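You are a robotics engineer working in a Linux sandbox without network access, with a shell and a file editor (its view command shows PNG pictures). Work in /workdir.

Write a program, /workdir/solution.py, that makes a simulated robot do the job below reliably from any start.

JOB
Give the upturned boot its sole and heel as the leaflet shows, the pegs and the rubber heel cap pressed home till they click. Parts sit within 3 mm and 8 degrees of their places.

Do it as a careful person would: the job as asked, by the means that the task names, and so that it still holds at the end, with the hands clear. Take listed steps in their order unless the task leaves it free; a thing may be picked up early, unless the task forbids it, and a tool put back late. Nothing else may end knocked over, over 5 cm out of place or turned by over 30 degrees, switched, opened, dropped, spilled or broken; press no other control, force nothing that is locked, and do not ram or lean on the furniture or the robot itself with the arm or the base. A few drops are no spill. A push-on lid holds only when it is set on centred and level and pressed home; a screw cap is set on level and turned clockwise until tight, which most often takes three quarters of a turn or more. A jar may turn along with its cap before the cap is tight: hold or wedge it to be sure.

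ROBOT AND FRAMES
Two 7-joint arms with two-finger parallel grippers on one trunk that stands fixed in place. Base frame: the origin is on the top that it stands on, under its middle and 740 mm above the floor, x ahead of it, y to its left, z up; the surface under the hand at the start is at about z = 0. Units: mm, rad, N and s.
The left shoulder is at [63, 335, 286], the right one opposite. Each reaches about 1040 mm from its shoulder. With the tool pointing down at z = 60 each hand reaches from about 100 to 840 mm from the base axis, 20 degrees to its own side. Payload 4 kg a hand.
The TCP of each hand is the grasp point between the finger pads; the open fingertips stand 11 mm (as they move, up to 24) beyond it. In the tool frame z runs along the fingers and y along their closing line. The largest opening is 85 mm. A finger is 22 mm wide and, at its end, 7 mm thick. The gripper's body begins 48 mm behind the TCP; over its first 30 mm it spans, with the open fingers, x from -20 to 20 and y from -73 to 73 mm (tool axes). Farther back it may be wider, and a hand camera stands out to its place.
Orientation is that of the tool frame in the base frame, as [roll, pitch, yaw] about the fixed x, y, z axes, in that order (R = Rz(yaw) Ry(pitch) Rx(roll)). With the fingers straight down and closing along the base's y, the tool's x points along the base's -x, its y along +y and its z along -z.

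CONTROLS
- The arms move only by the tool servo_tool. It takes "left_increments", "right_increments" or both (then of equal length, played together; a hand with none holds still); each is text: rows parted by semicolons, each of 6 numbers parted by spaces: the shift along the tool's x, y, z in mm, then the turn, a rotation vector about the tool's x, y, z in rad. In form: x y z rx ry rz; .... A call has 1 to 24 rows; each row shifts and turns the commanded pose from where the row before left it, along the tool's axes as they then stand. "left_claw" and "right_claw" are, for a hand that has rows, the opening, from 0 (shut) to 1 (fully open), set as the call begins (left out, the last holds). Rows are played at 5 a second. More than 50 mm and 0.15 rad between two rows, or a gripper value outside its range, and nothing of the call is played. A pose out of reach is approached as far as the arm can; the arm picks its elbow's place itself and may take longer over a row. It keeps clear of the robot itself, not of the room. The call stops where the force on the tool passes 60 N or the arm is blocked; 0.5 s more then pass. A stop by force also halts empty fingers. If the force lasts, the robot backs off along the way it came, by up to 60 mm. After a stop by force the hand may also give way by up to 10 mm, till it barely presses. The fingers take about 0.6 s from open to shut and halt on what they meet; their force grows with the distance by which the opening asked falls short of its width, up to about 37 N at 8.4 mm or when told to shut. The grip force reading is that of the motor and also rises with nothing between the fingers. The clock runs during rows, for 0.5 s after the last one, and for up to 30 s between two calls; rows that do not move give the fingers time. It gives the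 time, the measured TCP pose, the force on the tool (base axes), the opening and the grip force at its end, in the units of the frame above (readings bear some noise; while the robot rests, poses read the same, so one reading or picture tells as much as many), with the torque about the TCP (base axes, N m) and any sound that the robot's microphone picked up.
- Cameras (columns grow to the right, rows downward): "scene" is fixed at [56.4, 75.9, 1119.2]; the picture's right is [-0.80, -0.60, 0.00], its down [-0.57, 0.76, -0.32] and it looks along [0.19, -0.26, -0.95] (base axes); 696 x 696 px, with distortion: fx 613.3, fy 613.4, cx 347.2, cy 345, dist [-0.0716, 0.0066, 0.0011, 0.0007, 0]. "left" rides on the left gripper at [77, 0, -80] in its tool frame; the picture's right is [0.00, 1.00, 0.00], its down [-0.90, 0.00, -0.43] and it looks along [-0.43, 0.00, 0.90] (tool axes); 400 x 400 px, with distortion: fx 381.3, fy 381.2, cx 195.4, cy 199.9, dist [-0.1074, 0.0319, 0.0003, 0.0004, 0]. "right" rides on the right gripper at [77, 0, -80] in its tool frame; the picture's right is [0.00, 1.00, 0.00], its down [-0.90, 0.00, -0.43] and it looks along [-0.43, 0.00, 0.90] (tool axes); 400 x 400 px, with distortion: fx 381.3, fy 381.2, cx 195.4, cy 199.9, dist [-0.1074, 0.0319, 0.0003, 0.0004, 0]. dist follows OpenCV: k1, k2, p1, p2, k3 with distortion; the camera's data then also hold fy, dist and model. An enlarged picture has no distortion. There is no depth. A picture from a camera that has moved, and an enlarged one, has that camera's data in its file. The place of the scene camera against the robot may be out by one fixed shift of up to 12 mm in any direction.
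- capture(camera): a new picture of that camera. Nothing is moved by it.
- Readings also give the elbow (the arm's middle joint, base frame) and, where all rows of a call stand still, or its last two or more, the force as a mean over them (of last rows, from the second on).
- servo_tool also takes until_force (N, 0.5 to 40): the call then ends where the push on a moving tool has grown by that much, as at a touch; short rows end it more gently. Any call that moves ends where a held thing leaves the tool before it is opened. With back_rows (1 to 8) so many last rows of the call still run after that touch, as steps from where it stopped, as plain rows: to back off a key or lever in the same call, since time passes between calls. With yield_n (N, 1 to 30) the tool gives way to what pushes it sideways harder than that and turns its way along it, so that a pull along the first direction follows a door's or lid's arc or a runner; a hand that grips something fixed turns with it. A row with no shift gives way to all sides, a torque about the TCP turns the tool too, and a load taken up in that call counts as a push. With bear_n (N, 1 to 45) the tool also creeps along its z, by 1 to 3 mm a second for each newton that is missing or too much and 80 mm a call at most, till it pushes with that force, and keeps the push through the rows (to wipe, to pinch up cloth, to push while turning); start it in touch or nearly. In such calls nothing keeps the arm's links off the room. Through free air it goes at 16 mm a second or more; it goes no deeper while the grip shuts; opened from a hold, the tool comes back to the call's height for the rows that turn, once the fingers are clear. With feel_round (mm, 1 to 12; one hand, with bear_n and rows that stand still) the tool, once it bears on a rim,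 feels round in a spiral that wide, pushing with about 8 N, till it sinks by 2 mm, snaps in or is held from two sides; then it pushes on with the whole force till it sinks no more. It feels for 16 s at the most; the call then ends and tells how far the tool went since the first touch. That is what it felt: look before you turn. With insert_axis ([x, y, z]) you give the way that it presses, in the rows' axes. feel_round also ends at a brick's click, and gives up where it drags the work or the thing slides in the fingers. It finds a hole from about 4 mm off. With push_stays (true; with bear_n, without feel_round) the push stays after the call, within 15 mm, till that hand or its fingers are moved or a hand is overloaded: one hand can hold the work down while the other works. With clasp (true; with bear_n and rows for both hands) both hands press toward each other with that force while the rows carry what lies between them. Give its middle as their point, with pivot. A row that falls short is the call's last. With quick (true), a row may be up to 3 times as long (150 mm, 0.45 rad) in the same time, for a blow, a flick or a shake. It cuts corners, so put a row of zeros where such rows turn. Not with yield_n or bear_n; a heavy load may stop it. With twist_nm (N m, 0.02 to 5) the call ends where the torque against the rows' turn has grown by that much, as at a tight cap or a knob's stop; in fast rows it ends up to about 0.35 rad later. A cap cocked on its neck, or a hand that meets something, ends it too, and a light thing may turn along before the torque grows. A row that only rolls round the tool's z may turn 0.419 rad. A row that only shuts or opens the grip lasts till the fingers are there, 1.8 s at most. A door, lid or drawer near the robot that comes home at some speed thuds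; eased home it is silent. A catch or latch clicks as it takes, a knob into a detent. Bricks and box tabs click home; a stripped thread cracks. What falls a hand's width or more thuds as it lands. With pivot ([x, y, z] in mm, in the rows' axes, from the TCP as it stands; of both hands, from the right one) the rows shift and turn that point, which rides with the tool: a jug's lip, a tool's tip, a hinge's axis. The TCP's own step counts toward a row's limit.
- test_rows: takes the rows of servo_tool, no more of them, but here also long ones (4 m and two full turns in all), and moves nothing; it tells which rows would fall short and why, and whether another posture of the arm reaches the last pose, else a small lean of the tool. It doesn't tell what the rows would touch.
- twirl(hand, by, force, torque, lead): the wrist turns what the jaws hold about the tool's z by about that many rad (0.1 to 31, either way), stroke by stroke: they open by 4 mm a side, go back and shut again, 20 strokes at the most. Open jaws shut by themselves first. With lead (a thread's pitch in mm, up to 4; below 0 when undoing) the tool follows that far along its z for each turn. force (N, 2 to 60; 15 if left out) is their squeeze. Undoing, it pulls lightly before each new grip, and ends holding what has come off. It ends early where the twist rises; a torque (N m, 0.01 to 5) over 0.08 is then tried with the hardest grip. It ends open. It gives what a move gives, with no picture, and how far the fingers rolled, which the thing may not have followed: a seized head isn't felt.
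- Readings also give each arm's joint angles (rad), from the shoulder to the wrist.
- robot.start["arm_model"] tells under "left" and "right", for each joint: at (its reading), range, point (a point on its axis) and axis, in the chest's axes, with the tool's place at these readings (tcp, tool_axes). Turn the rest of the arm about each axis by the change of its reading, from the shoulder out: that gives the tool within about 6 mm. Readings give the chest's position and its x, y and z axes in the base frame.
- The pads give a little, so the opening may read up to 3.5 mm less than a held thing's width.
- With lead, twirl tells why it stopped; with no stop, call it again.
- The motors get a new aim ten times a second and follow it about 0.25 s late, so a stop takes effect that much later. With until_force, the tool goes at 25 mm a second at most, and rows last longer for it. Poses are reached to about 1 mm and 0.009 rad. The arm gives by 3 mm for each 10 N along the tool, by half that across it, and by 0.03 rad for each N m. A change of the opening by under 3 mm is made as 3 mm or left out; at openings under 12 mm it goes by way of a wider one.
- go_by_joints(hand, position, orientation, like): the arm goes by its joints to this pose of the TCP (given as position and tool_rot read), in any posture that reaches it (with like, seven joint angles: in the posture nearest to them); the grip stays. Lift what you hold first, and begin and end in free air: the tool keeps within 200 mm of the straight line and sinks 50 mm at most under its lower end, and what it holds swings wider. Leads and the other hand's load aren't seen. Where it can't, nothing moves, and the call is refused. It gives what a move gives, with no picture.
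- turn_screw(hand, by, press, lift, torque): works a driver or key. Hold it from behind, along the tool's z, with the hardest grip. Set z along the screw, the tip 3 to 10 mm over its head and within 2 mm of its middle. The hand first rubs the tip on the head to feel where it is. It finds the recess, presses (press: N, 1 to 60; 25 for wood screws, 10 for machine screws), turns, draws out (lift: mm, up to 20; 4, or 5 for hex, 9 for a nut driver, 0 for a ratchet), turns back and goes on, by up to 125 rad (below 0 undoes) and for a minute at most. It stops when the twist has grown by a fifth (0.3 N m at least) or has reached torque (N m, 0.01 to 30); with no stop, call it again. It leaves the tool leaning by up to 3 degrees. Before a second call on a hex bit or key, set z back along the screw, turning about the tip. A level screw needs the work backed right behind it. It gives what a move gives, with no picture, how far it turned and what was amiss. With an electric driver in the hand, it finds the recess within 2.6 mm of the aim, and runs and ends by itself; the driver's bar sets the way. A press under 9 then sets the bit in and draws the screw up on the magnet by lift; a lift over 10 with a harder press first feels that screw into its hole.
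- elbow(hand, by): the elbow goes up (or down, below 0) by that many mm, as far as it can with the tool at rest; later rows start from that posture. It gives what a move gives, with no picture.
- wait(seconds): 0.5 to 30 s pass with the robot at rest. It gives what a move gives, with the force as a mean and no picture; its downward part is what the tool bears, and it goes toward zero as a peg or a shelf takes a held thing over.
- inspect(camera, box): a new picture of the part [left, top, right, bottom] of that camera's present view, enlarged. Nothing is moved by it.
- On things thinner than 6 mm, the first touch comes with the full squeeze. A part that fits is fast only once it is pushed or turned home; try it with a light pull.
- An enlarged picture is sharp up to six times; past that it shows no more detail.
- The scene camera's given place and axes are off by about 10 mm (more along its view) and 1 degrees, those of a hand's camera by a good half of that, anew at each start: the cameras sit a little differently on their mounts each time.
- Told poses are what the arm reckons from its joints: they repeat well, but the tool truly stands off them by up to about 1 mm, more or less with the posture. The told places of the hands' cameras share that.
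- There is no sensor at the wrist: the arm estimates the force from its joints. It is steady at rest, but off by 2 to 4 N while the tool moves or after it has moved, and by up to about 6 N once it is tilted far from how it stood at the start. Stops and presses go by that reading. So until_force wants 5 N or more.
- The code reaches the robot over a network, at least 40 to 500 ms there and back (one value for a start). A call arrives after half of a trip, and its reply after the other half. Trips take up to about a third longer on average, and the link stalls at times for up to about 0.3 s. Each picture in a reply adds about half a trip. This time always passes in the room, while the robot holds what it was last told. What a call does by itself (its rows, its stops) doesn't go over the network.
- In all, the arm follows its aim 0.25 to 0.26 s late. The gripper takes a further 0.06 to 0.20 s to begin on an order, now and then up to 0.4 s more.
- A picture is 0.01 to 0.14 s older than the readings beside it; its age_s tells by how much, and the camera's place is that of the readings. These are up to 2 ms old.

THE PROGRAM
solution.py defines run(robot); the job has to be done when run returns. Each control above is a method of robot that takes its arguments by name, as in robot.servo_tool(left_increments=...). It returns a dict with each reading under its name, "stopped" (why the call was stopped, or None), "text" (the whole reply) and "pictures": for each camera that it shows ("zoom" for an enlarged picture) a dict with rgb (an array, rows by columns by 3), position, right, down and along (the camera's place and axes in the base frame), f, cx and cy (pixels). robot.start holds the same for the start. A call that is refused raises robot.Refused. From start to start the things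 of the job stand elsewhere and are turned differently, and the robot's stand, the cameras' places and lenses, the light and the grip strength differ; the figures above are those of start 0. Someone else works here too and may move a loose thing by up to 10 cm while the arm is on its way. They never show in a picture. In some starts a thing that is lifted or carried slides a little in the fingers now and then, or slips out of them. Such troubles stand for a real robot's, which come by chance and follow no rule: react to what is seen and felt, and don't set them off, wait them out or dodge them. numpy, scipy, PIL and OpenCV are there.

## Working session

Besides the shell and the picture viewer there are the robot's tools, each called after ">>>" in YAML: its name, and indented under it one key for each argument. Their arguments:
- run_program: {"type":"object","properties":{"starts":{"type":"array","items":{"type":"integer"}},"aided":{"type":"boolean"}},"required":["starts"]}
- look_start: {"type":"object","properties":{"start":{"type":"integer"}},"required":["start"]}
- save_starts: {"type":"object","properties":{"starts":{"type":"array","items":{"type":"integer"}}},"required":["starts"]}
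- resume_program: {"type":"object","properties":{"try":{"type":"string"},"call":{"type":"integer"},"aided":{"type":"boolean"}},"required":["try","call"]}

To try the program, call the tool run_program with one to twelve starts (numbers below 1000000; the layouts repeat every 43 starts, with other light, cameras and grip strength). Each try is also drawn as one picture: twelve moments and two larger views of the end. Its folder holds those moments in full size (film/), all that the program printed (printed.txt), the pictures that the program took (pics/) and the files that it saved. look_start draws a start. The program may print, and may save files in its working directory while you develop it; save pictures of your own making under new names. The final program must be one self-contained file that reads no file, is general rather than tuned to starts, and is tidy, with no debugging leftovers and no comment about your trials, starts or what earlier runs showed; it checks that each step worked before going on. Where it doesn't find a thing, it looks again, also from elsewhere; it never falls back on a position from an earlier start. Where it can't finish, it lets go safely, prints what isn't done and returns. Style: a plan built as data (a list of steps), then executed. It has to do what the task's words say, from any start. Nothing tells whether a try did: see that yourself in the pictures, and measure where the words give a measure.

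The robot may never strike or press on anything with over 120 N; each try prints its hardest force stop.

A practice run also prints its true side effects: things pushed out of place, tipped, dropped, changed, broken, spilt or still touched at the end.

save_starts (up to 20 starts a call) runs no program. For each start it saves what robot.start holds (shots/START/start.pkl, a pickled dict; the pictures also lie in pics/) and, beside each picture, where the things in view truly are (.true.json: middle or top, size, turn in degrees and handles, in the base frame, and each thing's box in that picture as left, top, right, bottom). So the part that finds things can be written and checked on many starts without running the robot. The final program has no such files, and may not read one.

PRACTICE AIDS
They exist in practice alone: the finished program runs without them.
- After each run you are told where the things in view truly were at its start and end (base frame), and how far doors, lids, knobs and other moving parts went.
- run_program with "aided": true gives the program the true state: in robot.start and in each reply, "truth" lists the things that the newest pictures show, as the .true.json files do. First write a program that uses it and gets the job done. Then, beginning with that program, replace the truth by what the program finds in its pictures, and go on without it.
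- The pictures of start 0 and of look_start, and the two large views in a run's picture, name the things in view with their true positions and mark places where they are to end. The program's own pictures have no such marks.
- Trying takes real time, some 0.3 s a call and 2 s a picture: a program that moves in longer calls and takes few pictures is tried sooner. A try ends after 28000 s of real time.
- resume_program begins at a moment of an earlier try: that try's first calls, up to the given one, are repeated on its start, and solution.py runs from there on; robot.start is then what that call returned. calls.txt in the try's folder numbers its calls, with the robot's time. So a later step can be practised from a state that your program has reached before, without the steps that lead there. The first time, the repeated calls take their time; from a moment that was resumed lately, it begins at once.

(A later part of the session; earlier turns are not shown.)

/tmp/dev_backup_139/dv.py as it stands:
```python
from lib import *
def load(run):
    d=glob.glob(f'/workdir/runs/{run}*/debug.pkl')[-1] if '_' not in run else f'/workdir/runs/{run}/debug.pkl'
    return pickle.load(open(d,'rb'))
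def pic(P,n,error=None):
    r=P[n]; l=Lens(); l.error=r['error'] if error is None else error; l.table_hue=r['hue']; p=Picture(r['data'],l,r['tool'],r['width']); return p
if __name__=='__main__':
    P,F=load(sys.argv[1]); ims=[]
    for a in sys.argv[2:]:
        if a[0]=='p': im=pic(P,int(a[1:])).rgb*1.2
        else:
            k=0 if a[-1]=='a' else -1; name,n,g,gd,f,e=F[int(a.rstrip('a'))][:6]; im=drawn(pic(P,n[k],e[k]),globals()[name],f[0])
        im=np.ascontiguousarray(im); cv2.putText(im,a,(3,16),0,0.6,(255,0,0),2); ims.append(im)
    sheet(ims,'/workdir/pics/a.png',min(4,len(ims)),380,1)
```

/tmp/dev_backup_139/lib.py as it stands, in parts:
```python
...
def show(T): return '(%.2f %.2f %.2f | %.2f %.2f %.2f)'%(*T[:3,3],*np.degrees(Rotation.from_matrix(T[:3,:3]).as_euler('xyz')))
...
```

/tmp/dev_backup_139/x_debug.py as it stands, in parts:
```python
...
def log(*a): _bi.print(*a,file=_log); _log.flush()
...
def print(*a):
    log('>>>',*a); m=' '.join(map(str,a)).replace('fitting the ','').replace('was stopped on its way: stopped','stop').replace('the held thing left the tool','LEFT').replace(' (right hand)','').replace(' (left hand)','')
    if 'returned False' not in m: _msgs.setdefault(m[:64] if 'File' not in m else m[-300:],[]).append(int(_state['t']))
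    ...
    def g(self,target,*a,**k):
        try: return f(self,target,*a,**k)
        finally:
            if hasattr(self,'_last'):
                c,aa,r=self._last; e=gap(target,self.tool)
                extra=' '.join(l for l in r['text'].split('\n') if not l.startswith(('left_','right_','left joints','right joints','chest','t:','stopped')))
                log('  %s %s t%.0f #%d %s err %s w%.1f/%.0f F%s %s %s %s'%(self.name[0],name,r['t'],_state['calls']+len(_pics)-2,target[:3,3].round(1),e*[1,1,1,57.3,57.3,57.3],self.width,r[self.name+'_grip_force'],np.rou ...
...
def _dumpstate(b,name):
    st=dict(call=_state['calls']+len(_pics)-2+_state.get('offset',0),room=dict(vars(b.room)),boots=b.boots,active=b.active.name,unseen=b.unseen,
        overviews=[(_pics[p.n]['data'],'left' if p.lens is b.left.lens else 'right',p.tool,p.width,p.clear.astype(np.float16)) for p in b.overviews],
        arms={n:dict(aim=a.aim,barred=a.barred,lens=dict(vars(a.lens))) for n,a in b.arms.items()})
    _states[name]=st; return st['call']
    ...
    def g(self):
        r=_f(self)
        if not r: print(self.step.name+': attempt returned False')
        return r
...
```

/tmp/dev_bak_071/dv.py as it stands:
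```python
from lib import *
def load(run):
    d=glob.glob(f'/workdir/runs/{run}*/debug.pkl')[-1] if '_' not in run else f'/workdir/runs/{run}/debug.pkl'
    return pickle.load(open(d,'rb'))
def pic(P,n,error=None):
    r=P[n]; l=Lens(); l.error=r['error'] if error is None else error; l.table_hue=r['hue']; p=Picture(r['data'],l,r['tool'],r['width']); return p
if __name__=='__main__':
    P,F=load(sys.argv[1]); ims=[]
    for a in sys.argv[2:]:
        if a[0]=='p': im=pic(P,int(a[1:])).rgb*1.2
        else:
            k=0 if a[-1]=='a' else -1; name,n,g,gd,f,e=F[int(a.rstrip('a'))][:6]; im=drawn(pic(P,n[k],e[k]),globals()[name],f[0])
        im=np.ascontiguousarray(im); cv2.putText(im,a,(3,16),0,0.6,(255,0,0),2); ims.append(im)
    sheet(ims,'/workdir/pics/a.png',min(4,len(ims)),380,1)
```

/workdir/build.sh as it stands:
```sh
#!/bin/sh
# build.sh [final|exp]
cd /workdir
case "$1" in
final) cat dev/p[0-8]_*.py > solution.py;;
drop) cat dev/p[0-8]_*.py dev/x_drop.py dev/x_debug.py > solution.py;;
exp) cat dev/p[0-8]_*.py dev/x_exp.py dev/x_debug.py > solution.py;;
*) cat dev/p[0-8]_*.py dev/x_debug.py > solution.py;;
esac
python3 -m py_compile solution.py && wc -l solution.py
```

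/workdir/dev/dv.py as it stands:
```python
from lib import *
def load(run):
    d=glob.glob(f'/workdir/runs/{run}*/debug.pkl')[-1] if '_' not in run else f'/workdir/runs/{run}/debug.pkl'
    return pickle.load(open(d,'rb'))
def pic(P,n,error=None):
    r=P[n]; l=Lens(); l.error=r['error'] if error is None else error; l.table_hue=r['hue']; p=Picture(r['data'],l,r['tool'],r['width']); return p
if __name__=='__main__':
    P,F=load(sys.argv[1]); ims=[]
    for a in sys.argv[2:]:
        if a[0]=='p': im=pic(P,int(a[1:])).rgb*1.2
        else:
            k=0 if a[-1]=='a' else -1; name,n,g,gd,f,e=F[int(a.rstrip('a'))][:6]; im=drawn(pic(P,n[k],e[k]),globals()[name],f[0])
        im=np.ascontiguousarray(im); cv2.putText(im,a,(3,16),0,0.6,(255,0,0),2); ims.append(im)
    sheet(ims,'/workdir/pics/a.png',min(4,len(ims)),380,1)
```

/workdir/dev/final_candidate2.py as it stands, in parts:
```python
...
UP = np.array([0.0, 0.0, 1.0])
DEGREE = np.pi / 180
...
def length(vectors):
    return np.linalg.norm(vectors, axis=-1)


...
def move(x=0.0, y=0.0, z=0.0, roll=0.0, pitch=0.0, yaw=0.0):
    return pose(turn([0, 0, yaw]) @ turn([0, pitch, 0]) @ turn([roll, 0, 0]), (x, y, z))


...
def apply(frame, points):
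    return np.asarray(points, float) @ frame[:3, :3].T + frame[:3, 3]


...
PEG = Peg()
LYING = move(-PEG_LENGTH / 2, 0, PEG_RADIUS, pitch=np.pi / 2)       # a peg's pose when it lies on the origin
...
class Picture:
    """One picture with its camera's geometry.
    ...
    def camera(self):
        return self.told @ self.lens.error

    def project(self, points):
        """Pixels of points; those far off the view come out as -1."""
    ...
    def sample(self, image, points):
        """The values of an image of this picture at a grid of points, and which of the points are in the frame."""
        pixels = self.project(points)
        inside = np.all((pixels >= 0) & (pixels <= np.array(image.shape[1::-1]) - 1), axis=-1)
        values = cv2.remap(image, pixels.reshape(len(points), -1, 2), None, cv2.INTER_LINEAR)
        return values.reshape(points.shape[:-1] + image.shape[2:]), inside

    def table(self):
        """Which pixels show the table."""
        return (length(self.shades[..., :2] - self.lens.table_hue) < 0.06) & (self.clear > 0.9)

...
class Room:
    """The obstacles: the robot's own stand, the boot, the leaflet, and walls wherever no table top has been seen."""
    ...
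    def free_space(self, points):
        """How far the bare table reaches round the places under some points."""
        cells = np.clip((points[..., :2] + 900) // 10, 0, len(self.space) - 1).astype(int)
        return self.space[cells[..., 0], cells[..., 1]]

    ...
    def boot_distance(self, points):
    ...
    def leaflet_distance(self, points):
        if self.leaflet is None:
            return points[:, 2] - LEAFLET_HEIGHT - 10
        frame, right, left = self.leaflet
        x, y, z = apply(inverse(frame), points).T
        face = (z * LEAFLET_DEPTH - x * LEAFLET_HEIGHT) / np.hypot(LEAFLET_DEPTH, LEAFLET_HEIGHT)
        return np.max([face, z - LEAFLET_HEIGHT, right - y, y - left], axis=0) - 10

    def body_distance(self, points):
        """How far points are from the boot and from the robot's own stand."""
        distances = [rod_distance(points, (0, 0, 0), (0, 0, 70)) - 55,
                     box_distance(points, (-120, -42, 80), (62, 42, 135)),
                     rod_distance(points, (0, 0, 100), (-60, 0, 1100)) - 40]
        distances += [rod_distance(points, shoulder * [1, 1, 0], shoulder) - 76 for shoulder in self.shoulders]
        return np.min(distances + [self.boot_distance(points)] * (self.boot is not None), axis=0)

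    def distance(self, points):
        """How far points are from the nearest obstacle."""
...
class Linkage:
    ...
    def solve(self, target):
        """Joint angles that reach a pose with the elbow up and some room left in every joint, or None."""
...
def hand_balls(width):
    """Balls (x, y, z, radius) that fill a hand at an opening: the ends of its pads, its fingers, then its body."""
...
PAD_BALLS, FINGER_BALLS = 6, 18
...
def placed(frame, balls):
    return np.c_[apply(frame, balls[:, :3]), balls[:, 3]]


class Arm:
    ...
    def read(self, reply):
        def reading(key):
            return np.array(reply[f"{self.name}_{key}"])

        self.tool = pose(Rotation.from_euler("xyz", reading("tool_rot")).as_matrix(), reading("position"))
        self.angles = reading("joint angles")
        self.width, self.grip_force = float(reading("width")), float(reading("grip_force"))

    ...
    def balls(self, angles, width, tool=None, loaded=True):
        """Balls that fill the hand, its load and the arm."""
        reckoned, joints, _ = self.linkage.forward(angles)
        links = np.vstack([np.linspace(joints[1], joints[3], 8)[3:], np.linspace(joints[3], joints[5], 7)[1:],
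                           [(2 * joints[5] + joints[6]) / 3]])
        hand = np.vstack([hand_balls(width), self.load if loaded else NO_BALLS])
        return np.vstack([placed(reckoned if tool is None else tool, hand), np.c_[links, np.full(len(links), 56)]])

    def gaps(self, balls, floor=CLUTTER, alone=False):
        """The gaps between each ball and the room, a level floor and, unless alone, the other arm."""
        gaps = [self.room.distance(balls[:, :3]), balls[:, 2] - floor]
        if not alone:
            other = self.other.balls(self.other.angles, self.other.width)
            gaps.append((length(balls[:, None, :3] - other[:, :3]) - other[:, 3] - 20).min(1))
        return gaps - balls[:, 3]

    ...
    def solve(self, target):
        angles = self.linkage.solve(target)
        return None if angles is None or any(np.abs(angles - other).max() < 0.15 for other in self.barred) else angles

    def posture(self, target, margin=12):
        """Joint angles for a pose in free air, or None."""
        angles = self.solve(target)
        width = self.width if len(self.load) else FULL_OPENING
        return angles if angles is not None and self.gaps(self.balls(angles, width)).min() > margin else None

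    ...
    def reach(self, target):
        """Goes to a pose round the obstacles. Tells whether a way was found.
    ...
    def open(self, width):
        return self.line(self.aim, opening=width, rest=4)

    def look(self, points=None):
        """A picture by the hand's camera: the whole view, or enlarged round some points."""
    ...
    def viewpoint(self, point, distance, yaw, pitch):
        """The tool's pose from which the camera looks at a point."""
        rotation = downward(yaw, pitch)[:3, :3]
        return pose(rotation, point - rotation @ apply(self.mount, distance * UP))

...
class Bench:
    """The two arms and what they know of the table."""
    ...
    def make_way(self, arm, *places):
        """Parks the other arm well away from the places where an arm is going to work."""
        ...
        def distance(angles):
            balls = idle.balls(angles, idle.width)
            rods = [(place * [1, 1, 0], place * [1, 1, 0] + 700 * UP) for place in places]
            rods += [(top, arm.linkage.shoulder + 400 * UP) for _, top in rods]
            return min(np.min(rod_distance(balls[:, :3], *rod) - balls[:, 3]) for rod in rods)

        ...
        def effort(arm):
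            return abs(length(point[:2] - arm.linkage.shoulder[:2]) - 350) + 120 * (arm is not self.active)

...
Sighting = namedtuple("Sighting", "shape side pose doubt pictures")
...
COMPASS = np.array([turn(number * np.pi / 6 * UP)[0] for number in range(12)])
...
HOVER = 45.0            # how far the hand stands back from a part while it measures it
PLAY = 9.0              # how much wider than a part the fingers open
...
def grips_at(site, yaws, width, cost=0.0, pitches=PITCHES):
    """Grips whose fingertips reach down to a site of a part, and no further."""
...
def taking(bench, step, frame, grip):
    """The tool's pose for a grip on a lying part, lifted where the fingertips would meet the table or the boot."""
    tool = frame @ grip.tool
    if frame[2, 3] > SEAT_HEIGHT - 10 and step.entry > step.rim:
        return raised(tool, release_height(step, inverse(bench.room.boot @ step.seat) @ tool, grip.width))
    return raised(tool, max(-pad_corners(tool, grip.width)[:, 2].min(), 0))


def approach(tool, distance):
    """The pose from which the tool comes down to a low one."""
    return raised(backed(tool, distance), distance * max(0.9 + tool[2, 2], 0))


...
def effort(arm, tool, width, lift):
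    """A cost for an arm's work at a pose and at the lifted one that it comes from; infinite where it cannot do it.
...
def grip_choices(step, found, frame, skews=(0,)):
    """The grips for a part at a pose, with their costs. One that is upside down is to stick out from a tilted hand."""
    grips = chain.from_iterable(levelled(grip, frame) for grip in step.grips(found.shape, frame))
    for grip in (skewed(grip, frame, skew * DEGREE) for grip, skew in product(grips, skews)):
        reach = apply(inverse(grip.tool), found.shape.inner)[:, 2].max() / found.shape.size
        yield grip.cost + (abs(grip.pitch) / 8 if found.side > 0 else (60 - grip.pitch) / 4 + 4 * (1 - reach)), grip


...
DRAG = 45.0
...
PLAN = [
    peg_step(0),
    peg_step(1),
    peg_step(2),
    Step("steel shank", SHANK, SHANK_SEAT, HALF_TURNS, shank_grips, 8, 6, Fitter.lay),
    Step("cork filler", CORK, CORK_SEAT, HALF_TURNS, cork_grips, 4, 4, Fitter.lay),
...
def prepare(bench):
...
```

View /workdir/pics/a.png

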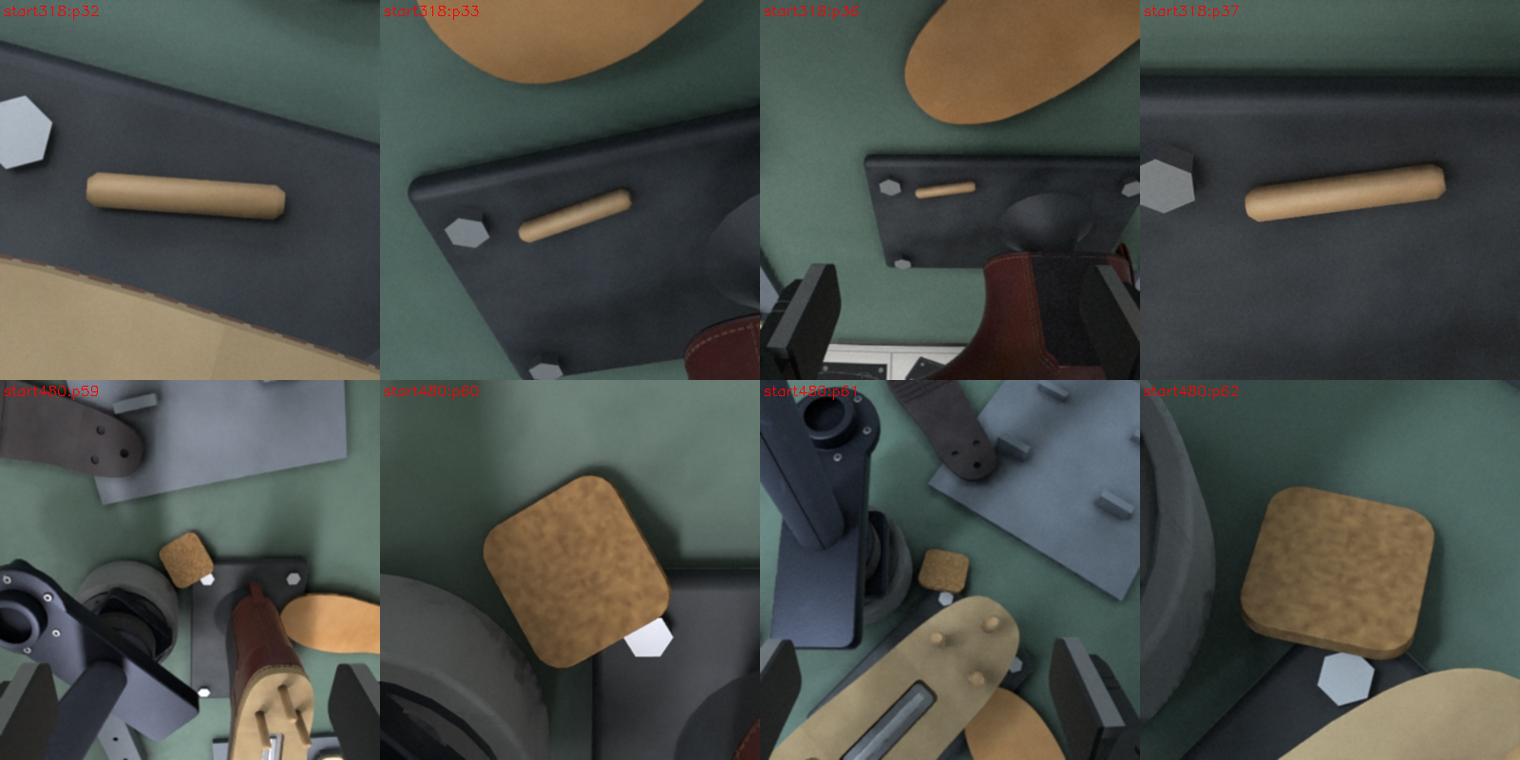

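```bash
cd /workdir/dev; cat lib.py | head -30; ls /tmp/*.py | tr '\n' ' '; cat x_drop.py; cat x_exp.py; grep -n "SEAT_HEIGHT *=" -A6 p2_shapes.py
```

```text
import sys,glob,pickle,json,time
sys.path.insert(0,'/workdir/dev')
for f in sorted(glob.glob('/workdir/dev/p[0-8]_*.py')): exec(compile(open(f).read(),f,'exec'))
np.set_printoptions(linewidth=200,suppress=True,precision=2)
from vd import sheet
from truth import truth
def drawn(p,shape,T,col=(0,255,255)):
    im=p.rgb.copy()*1.2; P=shape.edges(apply(inverse(T),p.camera[:3,3]))[0]
    for u in p.project(apply(T,P)): cv2.circle(im,tuple(np.round(u*8).astype(int).tolist()),6,col,-1,cv2.LINE_AA,3)
    return im
def show(T): return '(%.2f %.2f %.2f | %.2f %.2f %.2f)'%(*T[:3,3],*np.degrees(Rotation.from_matrix(T[:3,:3]).as_euler('xyz')))
NAMES={'leather midsole':MIDSOLE,'rubber outsole':OUTSOLE,'brown heel lift':BROWN_LIFT,'cream heel lift':CREAM_LIFT,'red heel lift':RED_LIFT,'steel shank':SHANK,'cork filler':CORK,'rubber heel cap':CAP}
/tmp/audit.py /tmp/blk.py /tmp/c1.py /tmp/c2.py /tmp/c3.py /tmp/c4.py /tmp/c5.py /tmp/c6.py /tmp/cam.py /tmp/ck.py /tmp/e1.py /tmp/e2.py /tmp/e3.py /tmp/e4.py /tmp/ft.py /tmp/h.py /tmp/h2.py /tmp/h3.py /tmp/h4.py /tmp/h5.py /tmp/hid.py /tmp/hue.py /tmp/hue2.py /tmp/hue3.py /tmp/hue4.py /tmp/ly.py /tmp/nh.py /tmp/noise.py /tmp/noise2.py /tmp/noise3.py /tmp/nr.py /tmp/nr2.py /tmp/oc.py /tmp/scan.py /tmp/sh.py /tmp/sw.py /tmp/t.py /tmp/t1.py /tmp/t2.py /tmp/unused.py /tmp/v1.py /tmp/v2.py /tmp/v3.py /tmp/v4.py /tmp/v5.py /tmp/v6.py /tmp/v7.py /tmp/v8.py 

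# ---- forced drops (practice only)
_DROP=dict(p=1,names='peg',flip='',only='peg')
_truth={}
class _Spy:
    def __init__(s,r): s._r=r
    def __getattr__(s,k):
        v=getattr(s._r,k)
        if k not in ('capture','inspect'): return v
        def f(**a):
            r=v(**a); t=r.get('truth')
            if t is not None:
                _truth['now']=t['things'] if isinstance(t,dict) and 'things' in t else t
                for th in _truth['now']:
                    if 'centre' in th and th['name']!='beech peg' and th['centre'][1]>-600:
                        old=_truth.setdefault('was',{}).get(th['name']); new=np.array(th['centre']); _truth['was'][th['name']]=new
                        if old is not None and length(old-new)>1.9 and th['name']!=_truth.get('step'): print('MOVED',th['name'],(new-old).round())
            return r
        return f
def _true(step):
    key='peg' if step.shape is PEG else step.name
    try: return ' '.join('%s y%d t%d'%(t['centre'],t['yaw'],t['tilt']) for t in _truth.get('now',[]) if key in t['name'] and 'block' not in t['name'])
    except Exception as e: return str(_truth.get('now'))[:200]
_bring=Fitter.bring
def _br(self):
    arm=self.arm; rng=_truth['rng']
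    if not hasattr(self,'_dropped'):
        self._dropped=True
        if rng.random()<_DROP['p'] and __import__('re').search(_DROP['names'],self.step.name):
            def travel(target):
                del arm.travel
                route=arm.route(target)
                if route is None: return arm.travel(target)
                stops=[arm.angles]+[s.angles for s in route]; u=rng.uniform(0.1,0.85)*len(route); k=int(u)
                for s in route[:k]: arm.travel(s.tool)
                tool=arm.linkage.forward(stops[k]+(u-k)*(stops[k+1]-stops[k]))[0]
                t2=raised(tool,15)@move(0,0,0,*rng.normal(0,0.25,2))
                arm.travel(t2 if arm.posture(t2,8) is not None and arm.route(t2) else tool)
                arm.open(max(arm.width,self.grip.width)+14); arm.open(max(self.grip.width-self.grip.squeeze,0))
                log('  FORCED DROP at',show(arm.tool)); raise Trouble('drop')
            arm.travel=travel
    try: return _bring(self)
    finally: vars(arm).pop('travel',None)
Fitter.bring=_br
_cg0=Fitter.choose_grip
def _cg1(self):
    log('  TRUTH',_true(self.step),'| found',apply(self.found.pose,self.found.shape.middle).round(0),'side',self.found.side); return _cg0(self)
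Fitter.choose_grip=_cg1
def experiment(robot):
    _truth['rng']=np.random.default_rng(int(abs(robot.start['pictures']['left']['rgb'].astype(int).sum()))+_DROP.get('seed',0))
    bench=Bench(_Spy(robot)); prepare(bench); bad=[]
    for step in [s for s in PLAN if __import__('re').search(_DROP.get('only',''),s.name)]:
        fitter,undone=execute(bench,[step])
        if undone:
            bad.append(step.name); log('FAILED',step.name)
            try:
                fitter.recover()
                if fitter.held is not None: fitter.set_down()
            except Trouble: pass
            if step.shape is PEG: bench.room.pegs.append(step.seat[:2,3])
    _bi.print('FAILED:',bad)
_locate=locate
def locate(bench,shape,places,mistakes):
    f=_locate(bench,shape,places,mistakes)
    if _truth.get('flip') is shape:
        _truth['flip']=None; log('  PRETEND OVER'); return f._replace(side=-1)
    return f
_fi0=Fitter.__init__
def _fi1(self,bench,step):
    _fi0(self,bench,step); _truth.get('was',{}).pop(_truth.get('step'),None); _truth['step']=step.name
    if _DROP.get('flip') and __import__('re').search(_DROP['flip'],step.name) and step.work is not Fitter.square_up and 'align' not in step.name: _truth['flip']=step.shape
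Fitter.__init__=_fi1
_sd=Fitter.set_down
def _sd1(self):
    self.tumbled=True; return _sd(self)
Fitter.set_down=_sd1


def experiment(robot):
    b,plan=restore(robot,RUN,'peg 3')
    b.room.shoulders=np.array(b.room.shoulders)
    execute(b,plan[:1])
RUN='122_start248'
TRIES=6
13:SEAT_HEIGHT = 142.6     # of the boot's heel seat above the table
14-RAMP = np.arctan2(9.42, 54.7)
15-PEG_LENGTH, PEG_RADIUS, PEG_CHAMFER, PEG_DEPTH = 34.5, 3.0, 1.2, 8.0
16-PEG_TOP = PEG_LENGTH - PEG_DEPTH
17-
18-# A colour as log(red / green), log(blue / green) and log(green), each less that of the table, and their tolerances.
19-Colour = namedtuple("Colour", "red blue light hue_spread light_spread shiny", defaults=(0.06, 0.35, False))
```

```bash
cd /workdir/dev; cat > /tmp/off.py <<'EOF'
from dv import *
class R:
    class Refused(Exception): pass
    def __init__(s,start): s.start=start
def bench_of(run,name):
    states,start=pickle.load(open(f'/workdir/runs/{run}/states.pkl','rb')); st=states[name]
    b=Bench(R(start)); vars(b.room).update(st['room']); b.boots=st['boots']; b.active=b.arms[st['active']]
    for n,a in b.arms.items(): vars(a.lens).update(st['arms'][n]['lens'])
    for data,n,tool,width,clear in st['overviews']:
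        p=Picture(data,b.arms[n].lens,tool,width); p.clear=np.float32(clear); b.overviews.append(p)
    return b
def why(arm,tool,width,lift):
    if tool[2,2]>=0.2: return 'up'
    a=arm.solve(tool)
    if a is None: return 'ik'
    b=arm.solve(lift)
    if b is None or np.abs(a-b).max()>0.6: return 'ik-lift'
    for nm,frame,j in (('lift',lift,b),('tool',tool,a)):
        B=arm.balls(j,width,frame,loaded=False); g=arm.gaps(B,floor=0,alone=True)[:,PAD_BALLS:]
        if g.min()<1.5:
            r,k=np.unravel_index(g.argmin(),g.shape); p=B[PAD_BALLS+k,:3][None]; rm=arm.room
            src='floor' if r else ['body','boot','leaflet','wall'][int(np.argmin([rm.body_distance(p)[0]+1e-3,rm.boot_distance(p)[0],rm.leaflet_distance(p)[0],(rm.walls[1]-p[:,:2]@rm.walls[0].T).min()]))]
            return f'{nm} ball{PAD_BALLS+k} {src} {g.min():.1f} at {p[0].round()}'
    return 'OK'
EOF
cat > /tmp/o1.py <<'EOF'
exec(open('/tmp/off.py').read())
for run,name,k in (('143_start318','peg 1',43),('143_start318','peg 1',59),('143_start480','cork filler',88)):
    b=bench_of(run,name); P,F=load(run); fr=F[k][4][0]; step=[s for s in PLAN if s.name==name][0]
    print(run,k,show(b.room.boot),apply(fr,step.shape.middle))
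    found=Sighting(step.shape,1,fr,None,[]); out=[]
    for cost,grip in grip_choices(step,found,fr,(0,10,-10)):
        tool=taking(b,step,fr,grip)
        for arm in b.arms.values():
            w=why(arm,tool,grip.width+PLAY,approach(tool,HOVER))
            if not w.startswith(('ik','up')): out.append((float(w.split()[3]) if w!='OK' else 99,arm.name,round(grip.width),grip.pitch,tool[:3,2].round(2),w))
    for o in sorted(out,key=lambda o:-o[0])[:7]: print('  ',o)
    room=b.room; shape=step.shape; points=apply(fr,shape.inner[::3]); least=min(room.distance(points).min(),0)-3
    print(' ways',[(way.round(),round(room.distance(points+way/2).min()-least,1)) for way in DRAG*COMPASS if room.distance(points+way/2).min()>least])
    site=apply(fr,shape.middle); out=[]
    for (tool,*_),arm in product(grips_at(move(*site),range(0,360,30),0,pitches=(0,20,-20,-32,45,57)),b.arms.values()):
        w=why(arm,tool,0,approach(tool,HOVER))
        if not w.startswith(('ik','up')): out.append((float(w.split()[3]) if w!='OK' else 99,arm.name,tool[:3,2].round(2),tool[:3,0].round(2),w))
    for o in sorted(out,key=lambda o:-o[0])[:6]: print('  s',o)
EOF
PYTHONPATH=.:$PYTHONPATH python3 /tmp/o1.py
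```

```text
143_start318 43 (317.58 125.42 142.81 | 0.00 0.00 -90.21) [280.35  28.27  12.72]
   (1.3, 'right', 34, 32, array([ 0.53,  0.02, -0.85]), 'lift ball36 body 1.3 at [ 77. -12. 434.]')
   (1.2, 'right', 34, -32, array([ 0.53,  0.02, -0.85]), 'lift ball36 body 1.2 at [ 76. -12. 434.]')
   (0.5, 'left', 34, -20, array([ 0.33,  0.07, -0.94]), 'lift ball16 boot 0.5 at [266. -10.  93.]')
   (0.5, 'right', 34, -20, array([ 0.33,  0.07, -0.94]), 'lift ball16 boot 0.5 at [266. -10.  93.]')
   (0.5, 'left', 34, 20, array([ 0.33,  0.07, -0.94]), 'lift ball10 boot 0.5 at [266. -10.  93.]')
   (0.5, 'right', 34, 20, array([ 0.33,  0.07, -0.94]), 'lift ball10 boot 0.5 at [266. -10.  93.]')
   (0.4, 'right', 18, -32, array([ 0.38, -0.36, -0.85]), 'lift ball10 boot 0.4 at [268.  69.  89.]')
 ways [(array([45.,  0.,  0.]), np.float64(4.8)), (array([ 39., -22.,   0.]), np.float64(4.8)), (array([ 23., -39.,   0.]), np.float64(4.8)), (array([  0., -45.,   0.]), np.float64(4.8)), (array([-22., -39.,   0.]), np.float64(4.8)), (array([-39., -22.,   0.]), np.float64(5.9)), (array([-45.,  -0.,   0.]), np.float64(8.7)), (array([-39.,  22.,   0.]), np.float64(6.0)), (array([-23.,  39.,   0.]), np.float64(4.8)), (array([-0., 45.,  0.]), np.float64(4.8))]
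  s (1.5, 'right', array([ 0.53,  0.  , -0.85]), array([-0.85,  0.  , -0.53]), 'lift ball36 body 1.5 at [ 77. -11. 439.]')
  s (0.8, 'left', array([ 0.35,  0.61, -0.71]), array([0.35, 0.61, 0.71]), 'lift ball11 boot 0.8 at [265. -61. 122.]')
  s (-2.5, 'left', array([ 0.3 , -0.17, -0.94]), array([-0.81,  0.47, -0.34]), 'lift ball10 boot -2.5 at [269.  50.  96.]')
  s (-2.5, 'right', array([ 0.3 , -0.17, -0.94]), array([-0.81,  0.47, -0.34]), 'lift ball10 boot -2.5 at [269.  50.  96.]')
  s (-2.5, 'left', array([ 0.3 , -0.17, -0.94]), array([ 0.81, -0.47,  0.34]), 'lift ball16 boot -2.5 at [269.  50.  96.]')
  s (-2.5, 'right', array([ 0.3 , -0.17, -0.94]), array([ 0.81, -0.47,  0.34]), 'lift ball16 boot -2.5 at [269.  50.  96.]')
143_start318 59 (317.58 125.42 142.81 | 0.00 0.00 -90.21) [282.47  27.9   10.88]
   (0.7, 'right', 34, 32, array([ 0.53, -0.02, -0.85]), 'lift ball35 body 0.7 at [ 72. -21. 480.]')
   (0.6, 'right', 34, -32, array([ 0.53, -0.02, -0.85]), 'lift ball35 body 0.6 at [ 72. -22. 480.]')
   (0.4, 'left', 34, -26, array([ 0.42,  0.13, -0.9 ]), 'lift ball16 boot 0.4 at [268. -15.  89.]')
   (0.4, 'right', 34, -26, array([ 0.42,  0.13, -0.9 ]), 'lift ball16 boot 0.4 at [268. -15.  89.]')
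   (0.4, 'left', 34, 26, array([ 0.42,  0.13, -0.9 ]), 'lift ball10 boot 0.4 at [268. -15.  89.]')
   (0.4, 'right', 34, 26, array([ 0.42,  0.13, -0.9 ]), 'lift ball10 boot 0.4 at [268. -15.  89.]')
   (0.1, 'left', 34, -20, array([ 0.34,  0.04, -0.94]), 'lift ball16 boot 0.1 at [267.  -8.  92.]')
 ways [(array([45.,  0.,  0.]), np.float64(3.0)), (array([ 39., -22.,   0.]), np.float64(3.0)), (array([ 23., -39.,   0.]), np.float64(3.0)), (array([  0., -45.,   0.]), np.float64(3.0)), (array([-22., -39.,   0.]), np.float64(3.0)), (array([-39., -22.,   0.]), np.float64(3.9)), (array([-45.,  -0.,   0.]), np.float64(6.9)), (array([-39.,  22.,   0.]), np.float64(4.0)), (array([-23.,  39.,   0.]), np.float64(3.0)), (array([-0., 45.,  0.]), np.float64(3.0))]
  s (-0.6, 'left', array([ 0.35,  0.61, -0.71]), array([0.35, 0.61, 0.71]), 'lift ball11 boot -0.6 at [268. -62. 120.]')
  s (-1.6, 'left', array([ 0.  ,  0.84, -0.54]), array([-0.  ,  0.54,  0.84]), 'lift ball10 boot -1.6 at [295. -37.  82.]')
  s (-4.2, 'left', array([ 0.3 , -0.17, -0.94]), array([-0.81,  0.47, -0.34]), 'lift ball10 boot -4.2 at [271.  50.  95.]')
  s (-4.2, 'right', array([ 0.3 , -0.17, -0.94]), array([-0.81,  0.47, -0.34]), 'lift ball10 boot -4.2 at [271.  50.  95.]')
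  s (-4.2, 'left', array([ 0.3 , -0.17, -0.94]), array([ 0.81, -0.47,  0.34]), 'lift ball16 boot -4.2 at [271.  50.  95.]')
  s (-4.2, 'right', array([ 0.3 , -0.17, -0.94]), array([ 0.81, -0.47,  0.34]), 'lift ball16 boot -4.2 at [271.  50.  95.]')
143_start480 88 (64.02 99.79 142.53 | 0.00 0.00 -44.97) [ 2.2  78.98 12.1 ]
   (-4.9, 'left', 42, 10, array([ 0.29,  0.07, -0.95]), 'lift ball11 body -4.9 at [  7.  56. 142.]')
   (-6.7, 'left', 42, 0, array([ 0.24, -0.05, -0.97]), 'lift ball27 body -6.7 at [-44.  45. 165.]')
   (-7.7, 'left', 42, 10, array([ 0.38,  0.1 , -0.92]), 'lift ball27 body -7.7 at [-66.  26. 154.]')
   (-7.7, 'right', 42, 10, array([ 0.38,  0.1 , -0.92]), 'lift ball27 body -7.7 at [-66.  26. 154.]')
   (-9.9, 'left', 42, 0, array([ 0.36, -0.01, -0.93]), 'lift ball38 wall -9.9 at [-131.   83.  361.]')
   (-12.6, 'left', 40, 10, array([ 0.22, -0.09, -0.97]), 'lift ball17 body -12.6 at [-48.  50. 135.]')
   (-12.8, 'left', 40, -10, array([ 0.22, -0.09, -0.97]), 'lift ball25 body -12.8 at [ -9.  54. 238.]')
 ways [(array([ 39., -22.,   0.]), np.float64(0.9)), (array([-45.,  -0.,   0.]), np.float64(7.8)), (array([-39.,  22.,   0.]), np.float64(18.5)), (array([-23.,  39.,   0.]), np.float64(16.0)), (array([-0., 45.,  0.]), np.float64(11.1)), (array([23., 39.,  0.]), np.float64(3.4))]
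  s (-14.4, 'left', array([ 0.34, -0.  , -0.94]), array([0.94, 0.  , 0.34]), 'lift ball11 body -14.4 at [-34.  47. 139.]')
  s (-14.4, 'left', array([ 0.34,  0.  , -0.94]), array([-0.94,  0.  , -0.34]), 'lift ball17 body -14.4 at [-34.  47. 139.]')
  s (-14.4, 'right', array([-0.  , -0.34, -0.94]), array([-0.  , -0.94,  0.34]), 'lift ball23 body -14.4 at [  2.  49. 199.]')
  s (-15.3, 'left', array([ 0., -0., -1.]), array([0.87, 0.5 , 0.  ]), 'lift ball39 body -15.3 at [  2.  79. 335.]')
  s (-15.3, 'left', array([ 0.,  0., -1.]), array([-0.87,  0.5 ,  0.  ]), 'lift ball39 body -15.3 at [  2.  79. 335.]')
  s (-15.3, 'left', array([ 0.,  0., -1.]), array([-1.,  0.,  0.]), 'lift ball39 body -15.3 at [  2.  79. 335.]')
```

```bash
cd /workdir/dev; nproc; cat > /tmp/o2.py <<'EOF'
exec(open('/tmp/off.py').read())
from multiprocessing import Pool
B={}
def can(b,step,fr,hover):
    found=Sighting(step.shape,1,fr,None,[])
    for cost,grip in sorted(grip_choices(step,found,fr,(0,10,-10)),key=first):
        tool=taking(b,step,fr,grip)
        if b.room.distance(placed(tool,hand_balls(grip.width+PLAY))[PAD_BALLS:,:3]).__sub__(hand_balls(grip.width+PLAY)[PAD_BALLS:,3]).min()<1.5: continue
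        for arm in b.arms.values():
            if effort(arm,tool,grip.width+PLAY,approach(tool,hover))<np.inf: return True
    return False
def can_stroke(b,step,fr,hover,drag=DRAG):
    room=b.room; shape=step.shape; points=apply(fr,shape.inner[::3]); least=min(room.distance(points).min(),0)-3
    ways=[way for way in drag*COMPASS if room.distance(points+way/2).min()>least]
    ways.sort(key=lambda way: -np.mean(np.minimum(room.free_space(points + way), 25)+ np.minimum(room.distance(points + 2 * way + 100 * UP), 90)))
    hb=hand_balls(0)[PAD_BALLS:]
    for share in ((0,) if shape is PEG else (0,-.3,.3)):
        site=apply(fr,shape.middle+[share*shape.size,0,0])
        for (tool,*_) in grips_at(move(*site),range(0,360,30),0,pitches=(0,20,-20,-32,45,57)):
            if (room.distance(apply(tool,hb[:,:3]))-hb[:,3]).min()<1.5: continue
            for arm in b.arms.values():
                if effort(arm,tool,0,approach(tool,hover))<np.inf and any(effort(arm,move(*w)@tool,0,approach(move(*w)@tool,hover))<np.inf for w in ways[:4]): return True
    return False
def job(a):
    run,name,fr=a
    if run not in B: B[run]=bench_of(run,'peg 1')
    b=B[run]; step=[s for s in PLAN if s.name==name][0]; out=[]
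    for h in (45,25,12):
        g=bool(out and out[-1][0]) or can(b,step,fr,h); out.append((g,g or can_stroke(b,step,fr,h)))
    return out
if __name__=='__main__':
    P,F=load('143_start318'); print(job(('143_start318','peg 1',F[43][4][0])),job(('143_start318','peg 1',F[59][4][0])))
    P,F=load('143_start480'); print(job(('143_start480','cork filler',F[88][4][0])))
    rng=np.random.default_rng(0)
    for run in ('143_start318','143_start317','143_start480'):
        b=bench_of(run,'peg 1')
        for name in ('peg 1','cork filler'):
            sh=[s for s in PLAN if s.name==name][0].shape; J=[];L=[]
            while len(J)<48:
                x,y=rng.uniform(-40,170),rng.uniform(-75,75); on=-21<x<140 and abs(y)<51
                p=apply(b.room.boot,(x,y,0))*[1,1,0]+10*on*UP
                if np.hypot(x-35,y)<20+sh.size/3 or length(p[:2])<55+sh.size/2: continue
                fr=move(*p,yaw=rng.uniform(0,6.3))@(LYING if sh is PEG else move(*-sh.middle*[1,1,0])); J.append((run,name,fr)); L.append((x,y))
            with Pool() as pool: O=np.array(pool.map(job,J))
            print(run,name,'grip',O[:,:,0].mean(0),'grip or drag',O[:,:,1].mean(0), 'left:',[(int(x),int(y)) for (x,y),o in zip(L,O) if not o[2,1]],flush=True)
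EOF
time PYTHONPATH=.:$PYTHONPATH OMP_NUM_THREADS=1 python3 /tmp/o2.py
```

```text
2
[(False, False), (False, False), (False, True)] [(False, False), (False, False), (False, False)]
[(False, False), (False, False), (False, False)]
143_start318 peg 1 grip [0.65 0.65 0.65] grip or drag [0.71 0.71 0.71] left: [(96, 28), (80, -26), (30, -52), (81, -30), (-17, 19), (119, 0), (125, -12), (14, -38), (7, -56), (83, 8), (77, -31), (84, 52), (132, -12), (97, -33)]
143_start318 cork filler grip [0.46 0.48 0.48] grip or drag [0.71 0.71 0.77] left: [(24, -34), (0, 25), (81, 15), (-2, -16), (143, -4), (93, 0), (101, -27), (128, -2), (-16, -13), (137, -11), (107, -30)]
143_start317 peg 1 grip [0.35 0.38 0.38] grip or drag [0.48 0.5  0.5 ] left: [(83, -55), (18, -46), (78, -2), (-21, 29), (-3, 26), (-8, 13), (-11, -28), (149, -23), (132, 12), (81, -46), (-17, -7), (8, 37), (69, -10), (43, -44), (-3, 12), (146, 19), (70, -41), (-4, 11), (91, -12), (105, 12), (69, -5), (8, 29), (59, -36), (109, 51)]
143_start317 cork filler grip [0.4  0.46 0.5 ] grip or drag [0.69 0.71 0.73] left: [(-15, 0), (132, -15), (81, 4), (84, -23), (74, 16), (65, -47), (134, -36), (1, -10), (24, -40), (101, 10), (5, -21), (61, 31), (-15, -10)]
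143_start480 peg 1 grip [0.29 0.29 0.29] grip or drag [0.42 0.4  0.4 ] left: [(100, -10), (104, -21), (117, -33), (-34, -47), (113, 3), (144, 15), (0, -27), (11, -30), (-33, -65), (99, -41), (127, -25), (112, -3), (-21, 35), (146, 1), (138, 22), (118, -9), (110, -15), (77, 14), (-13, 17), (68, -15), (124, -34), (95, -45), (138, -36), (-11, 37), (28, 35), (131, -61), (85, -21), (84, -43), (-37, -58)]
143_start480 cork filler grip [0.27 0.27 0.29] grip or drag [0.65 0.58 0.58] left: [(90, -45), (97, -47), (80, -11), (78, -46), (118, 0), (92, -29), (91, 0), (108, -7), (-34, 23), (81, 2), (54, -31), (-3, -17), (79, -21), (-20, -38), (136, -16), (18, 30), (-37, -50), (139, -21), (65, 18), (101, -19)]
real	0m47.069s
user	1m24.306s
sys	0m0.624s
```

```bash
cd /workdir; cp dev/x_exp.py /tmp/x_exp_old.py; cat > dev/x_exp.py <<'EOF'


def experiment(robot):
    b=Bench(robot); prepare(b); _dumpstate(b,'peg 1')
    point=apply(b.room.boot,(75,0,-65))
    for arm in (b.left,b.right):
        b.make_way(arm,point,point+[0,200,0],point-[0,200,0])
        for yaw in range(0,360,30):
            for pitch,dist in product((100,90,80,70),(260,200)):
                tool=arm.viewpoint(point,dist,yaw*DEGREE,pitch*DEGREE)
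                if arm.posture(tool,20) is not None and arm.reach(tool):
                    p=arm.look(); log('VIEW',p.n,arm.name,yaw,pitch,dist,p.camera[:3,2]); break
EOF
./build.sh exp
```

```text
2206 solution.py
```

>>> run_program:
  starts: [318]

```text
start 318: the program ran to its end; ended at 188 s after 67 calls; force stops 0; side effects: none; picture: runs/144_start318/film.png
truly, at the start (base frame, mm): leather midsole middle [174.0, 90.0, 5.0], turned -56.0 degrees; rubber outsole middle [292.0, 308.0, 12.0], turned 52.0 degrees; brown heel lift middle [465.0, -338.0, 19.0], turned -93.0 degrees; cream heel lift middle [473.0, -169.0, 19.0], turned -93.0 degrees; red heel lift middle [469.0, -254.0, 19.0], turned -93.0 degrees; steel shank middle [373.0, -165.0, 19.0], turned -93.0 degrees; cork filler middle [369.0, -250.0, 19.0], turned -93.0 degrees; beech peg middle [240.0, -117.0, 21.0], turned -87.0 degrees; beech peg middle [242.0, -157.0, 21.0], turned -87.0 degrees; beech peg middle [244.0, -197.0, 21.0], turned -87.0 degrees; rubber heel cap middle [365.0, -335.0, 21.0], turned -93.0 degrees; leaflet middle [641.0, 67.0, 133.0], turned -90.0 degrees; heel board middle [414.0, -252.0, 9.0], turned -93.0 degrees
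truly, at the end (base frame, mm): leather midsole middle [174.0, 90.0, 5.0], turned -56.0 degrees; rubber outsole middle [292.0, 308.0, 12.0], turned 52.0 degrees; brown heel lift middle [465.0, -338.0, 19.0], turned -93.0 degrees; cream heel lift middle [473.0, -169.0, 19.0], turned -93.0 degrees; red heel lift middle [469.0, -254.0, 19.0], turned -93.0 degrees; steel shank middle [373.0, -165.0, 19.0], turned -93.0 degrees; cork filler middle [369.0, -250.0, 19.0], turned -93.0 degrees; beech peg middle [240.0, -117.0, 21.0], turned -87.0 degrees; beech peg middle [242.0, -157.0, 21.0], turned -87.0 degrees; beech peg middle [244.0, -197.0, 21.0], turned -87.0 degrees; rubber heel cap middle [365.0, -335.0, 21.0], turned -93.0 degrees; peg block middle [242.0, -157.0, 8.0], turned -87.0 degrees; heel board middle [414.0, -252.0, 9.0], turned -93.0 degrees; leaflet middle [641.0, 67.0, 133.0], turned -90.0 degrees; sole board middle [411.0, 305.0, 14.0], turned -85.0 degrees
```

```bash
cd /workdir; grep VIEW runs/144_start318/log.txt
```

```text
VIEW 24 left 240 70 260 [-0.36 -0.61 -0.7 ]
VIEW 25 right 90 80 260 [-0.01  0.81 -0.58]
VIEW 26 right 120 80 260 [-0.41  0.7  -0.58]
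```

```bash
cd /workdir/dev; cat > /tmp/carve.py <<'EOF'
from dv import *
xs,ys,zs=np.arange(-30,186,2.),np.arange(-56,57,2.),np.arange(-142,9,2.)
G=np.stack(np.meshgrid(xs,ys,zs,indexing='ij'),-1); votes=np.zeros(G.shape[:3],int); n=0
for f in sorted(glob.glob('/workdir/runs/14[134]_start*/debug.pkl')+glob.glob('/workdir/runs/13[678]_start*/debug.pkl')):
    P,F=pickle.load(open(f,'rb')); states,_=pickle.load(open(f.replace('debug','states'),'rb'))
    if 'peg 1' not in states: continue
    st=states['peg 1']; boot=st['room']['boot']
    for i,r in enumerate(P):
        if i<22 and '144' not in f or r['data']['f']>500: continue
        p=pic(P,i)
        if '144' in f and i<22: continue
        if p.camera[2,2]<-0.93: continue
        u=p.project(apply(boot,[[70,0,-60]]))[0]
        if u.min()<0 or u.max()>400: continue
        tb=np.float32(cv2.erode(np.uint8(p.table()),np.ones((3,3))))
        v,inside=p.sample(tb,apply(boot,G).reshape(len(xs),-1,3)); votes+=((v>0.9)&inside).reshape(votes.shape); n+=1
print(n); pickle.dump((xs,ys,zs,votes),open('/tmp/votes.pkl','wb'))
EOF
time PYTHONPATH=.:$PYTHONPATH python3 /tmp/carve.py; cat > /tmp/carve2.py <<'EOF'
from dv import *
xs,ys,zs,votes=pickle.load(open('/tmp/votes.pkl','rb')); solid=votes<2
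G=np.stack(np.meshgrid(xs,ys,zs,indexing='ij'),-1)
room=Room([[63,335,286],[63,-335,286]]); room.boot=np.eye(4); D=room.boot_distance(G.reshape(-1,3)).reshape(solid.shape)<=0
def im(a,d,label):
    o=np.zeros(a.shape+(3,),np.uint8); o[d]=(0,90,200); o[a]=(230,60,60); o[a&d]=(220,200,200); o=cv2.resize(o.transpose(1,0,2)[::-1],None,fx=3,fy=3,interpolation=0); o=np.ascontiguousarray(o); cv2.putText(o,label,(2,12),0,0.45,(0,255,0)); return o
top=[im(solid[i],D[i],'x=%d'%xs[i]) for i in [np.searchsorted(xs,x) for x in (-10,10,40,70,90,110,130,160)]]
side=[im(solid[:,j],D[:,j],'y=%d'%ys[j]) for j in [np.searchsorted(ys,y) for y in (-24,0,12,24)]]
a,b=np.hstack(top),np.hstack(side); w=max(a.shape[1],b.shape[1])
from PIL import Image
Image.fromarray(np.vstack([np.pad(x,((0,4),(0,w-x.shape[1]),(0,0))) for x in (a,b)])).save('/workdir/pics/a.png')
EOF
PYTHONPATH=.:$PYTHONPATH python3 /tmp/carve2.py; python3 - <<'EOF'
import pickle
from PIL import Image
P,F=pickle.load(open('/workdir/runs/144_start318/debug.pkl','rb'))
S=Image.new('RGB',(1200,400))
for i,n in enumerate((24,25,26)): S.paste(Image.fromarray(P[n]['data']['rgb']).point(lambda v:int(255*(v/255)**0.6)),(400*i,0))
S.save('/workdir/pics/b.png')
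EOF
```

```text
565
real	0m56.409s
user	0m45.932s
sys	0m4.302s
```

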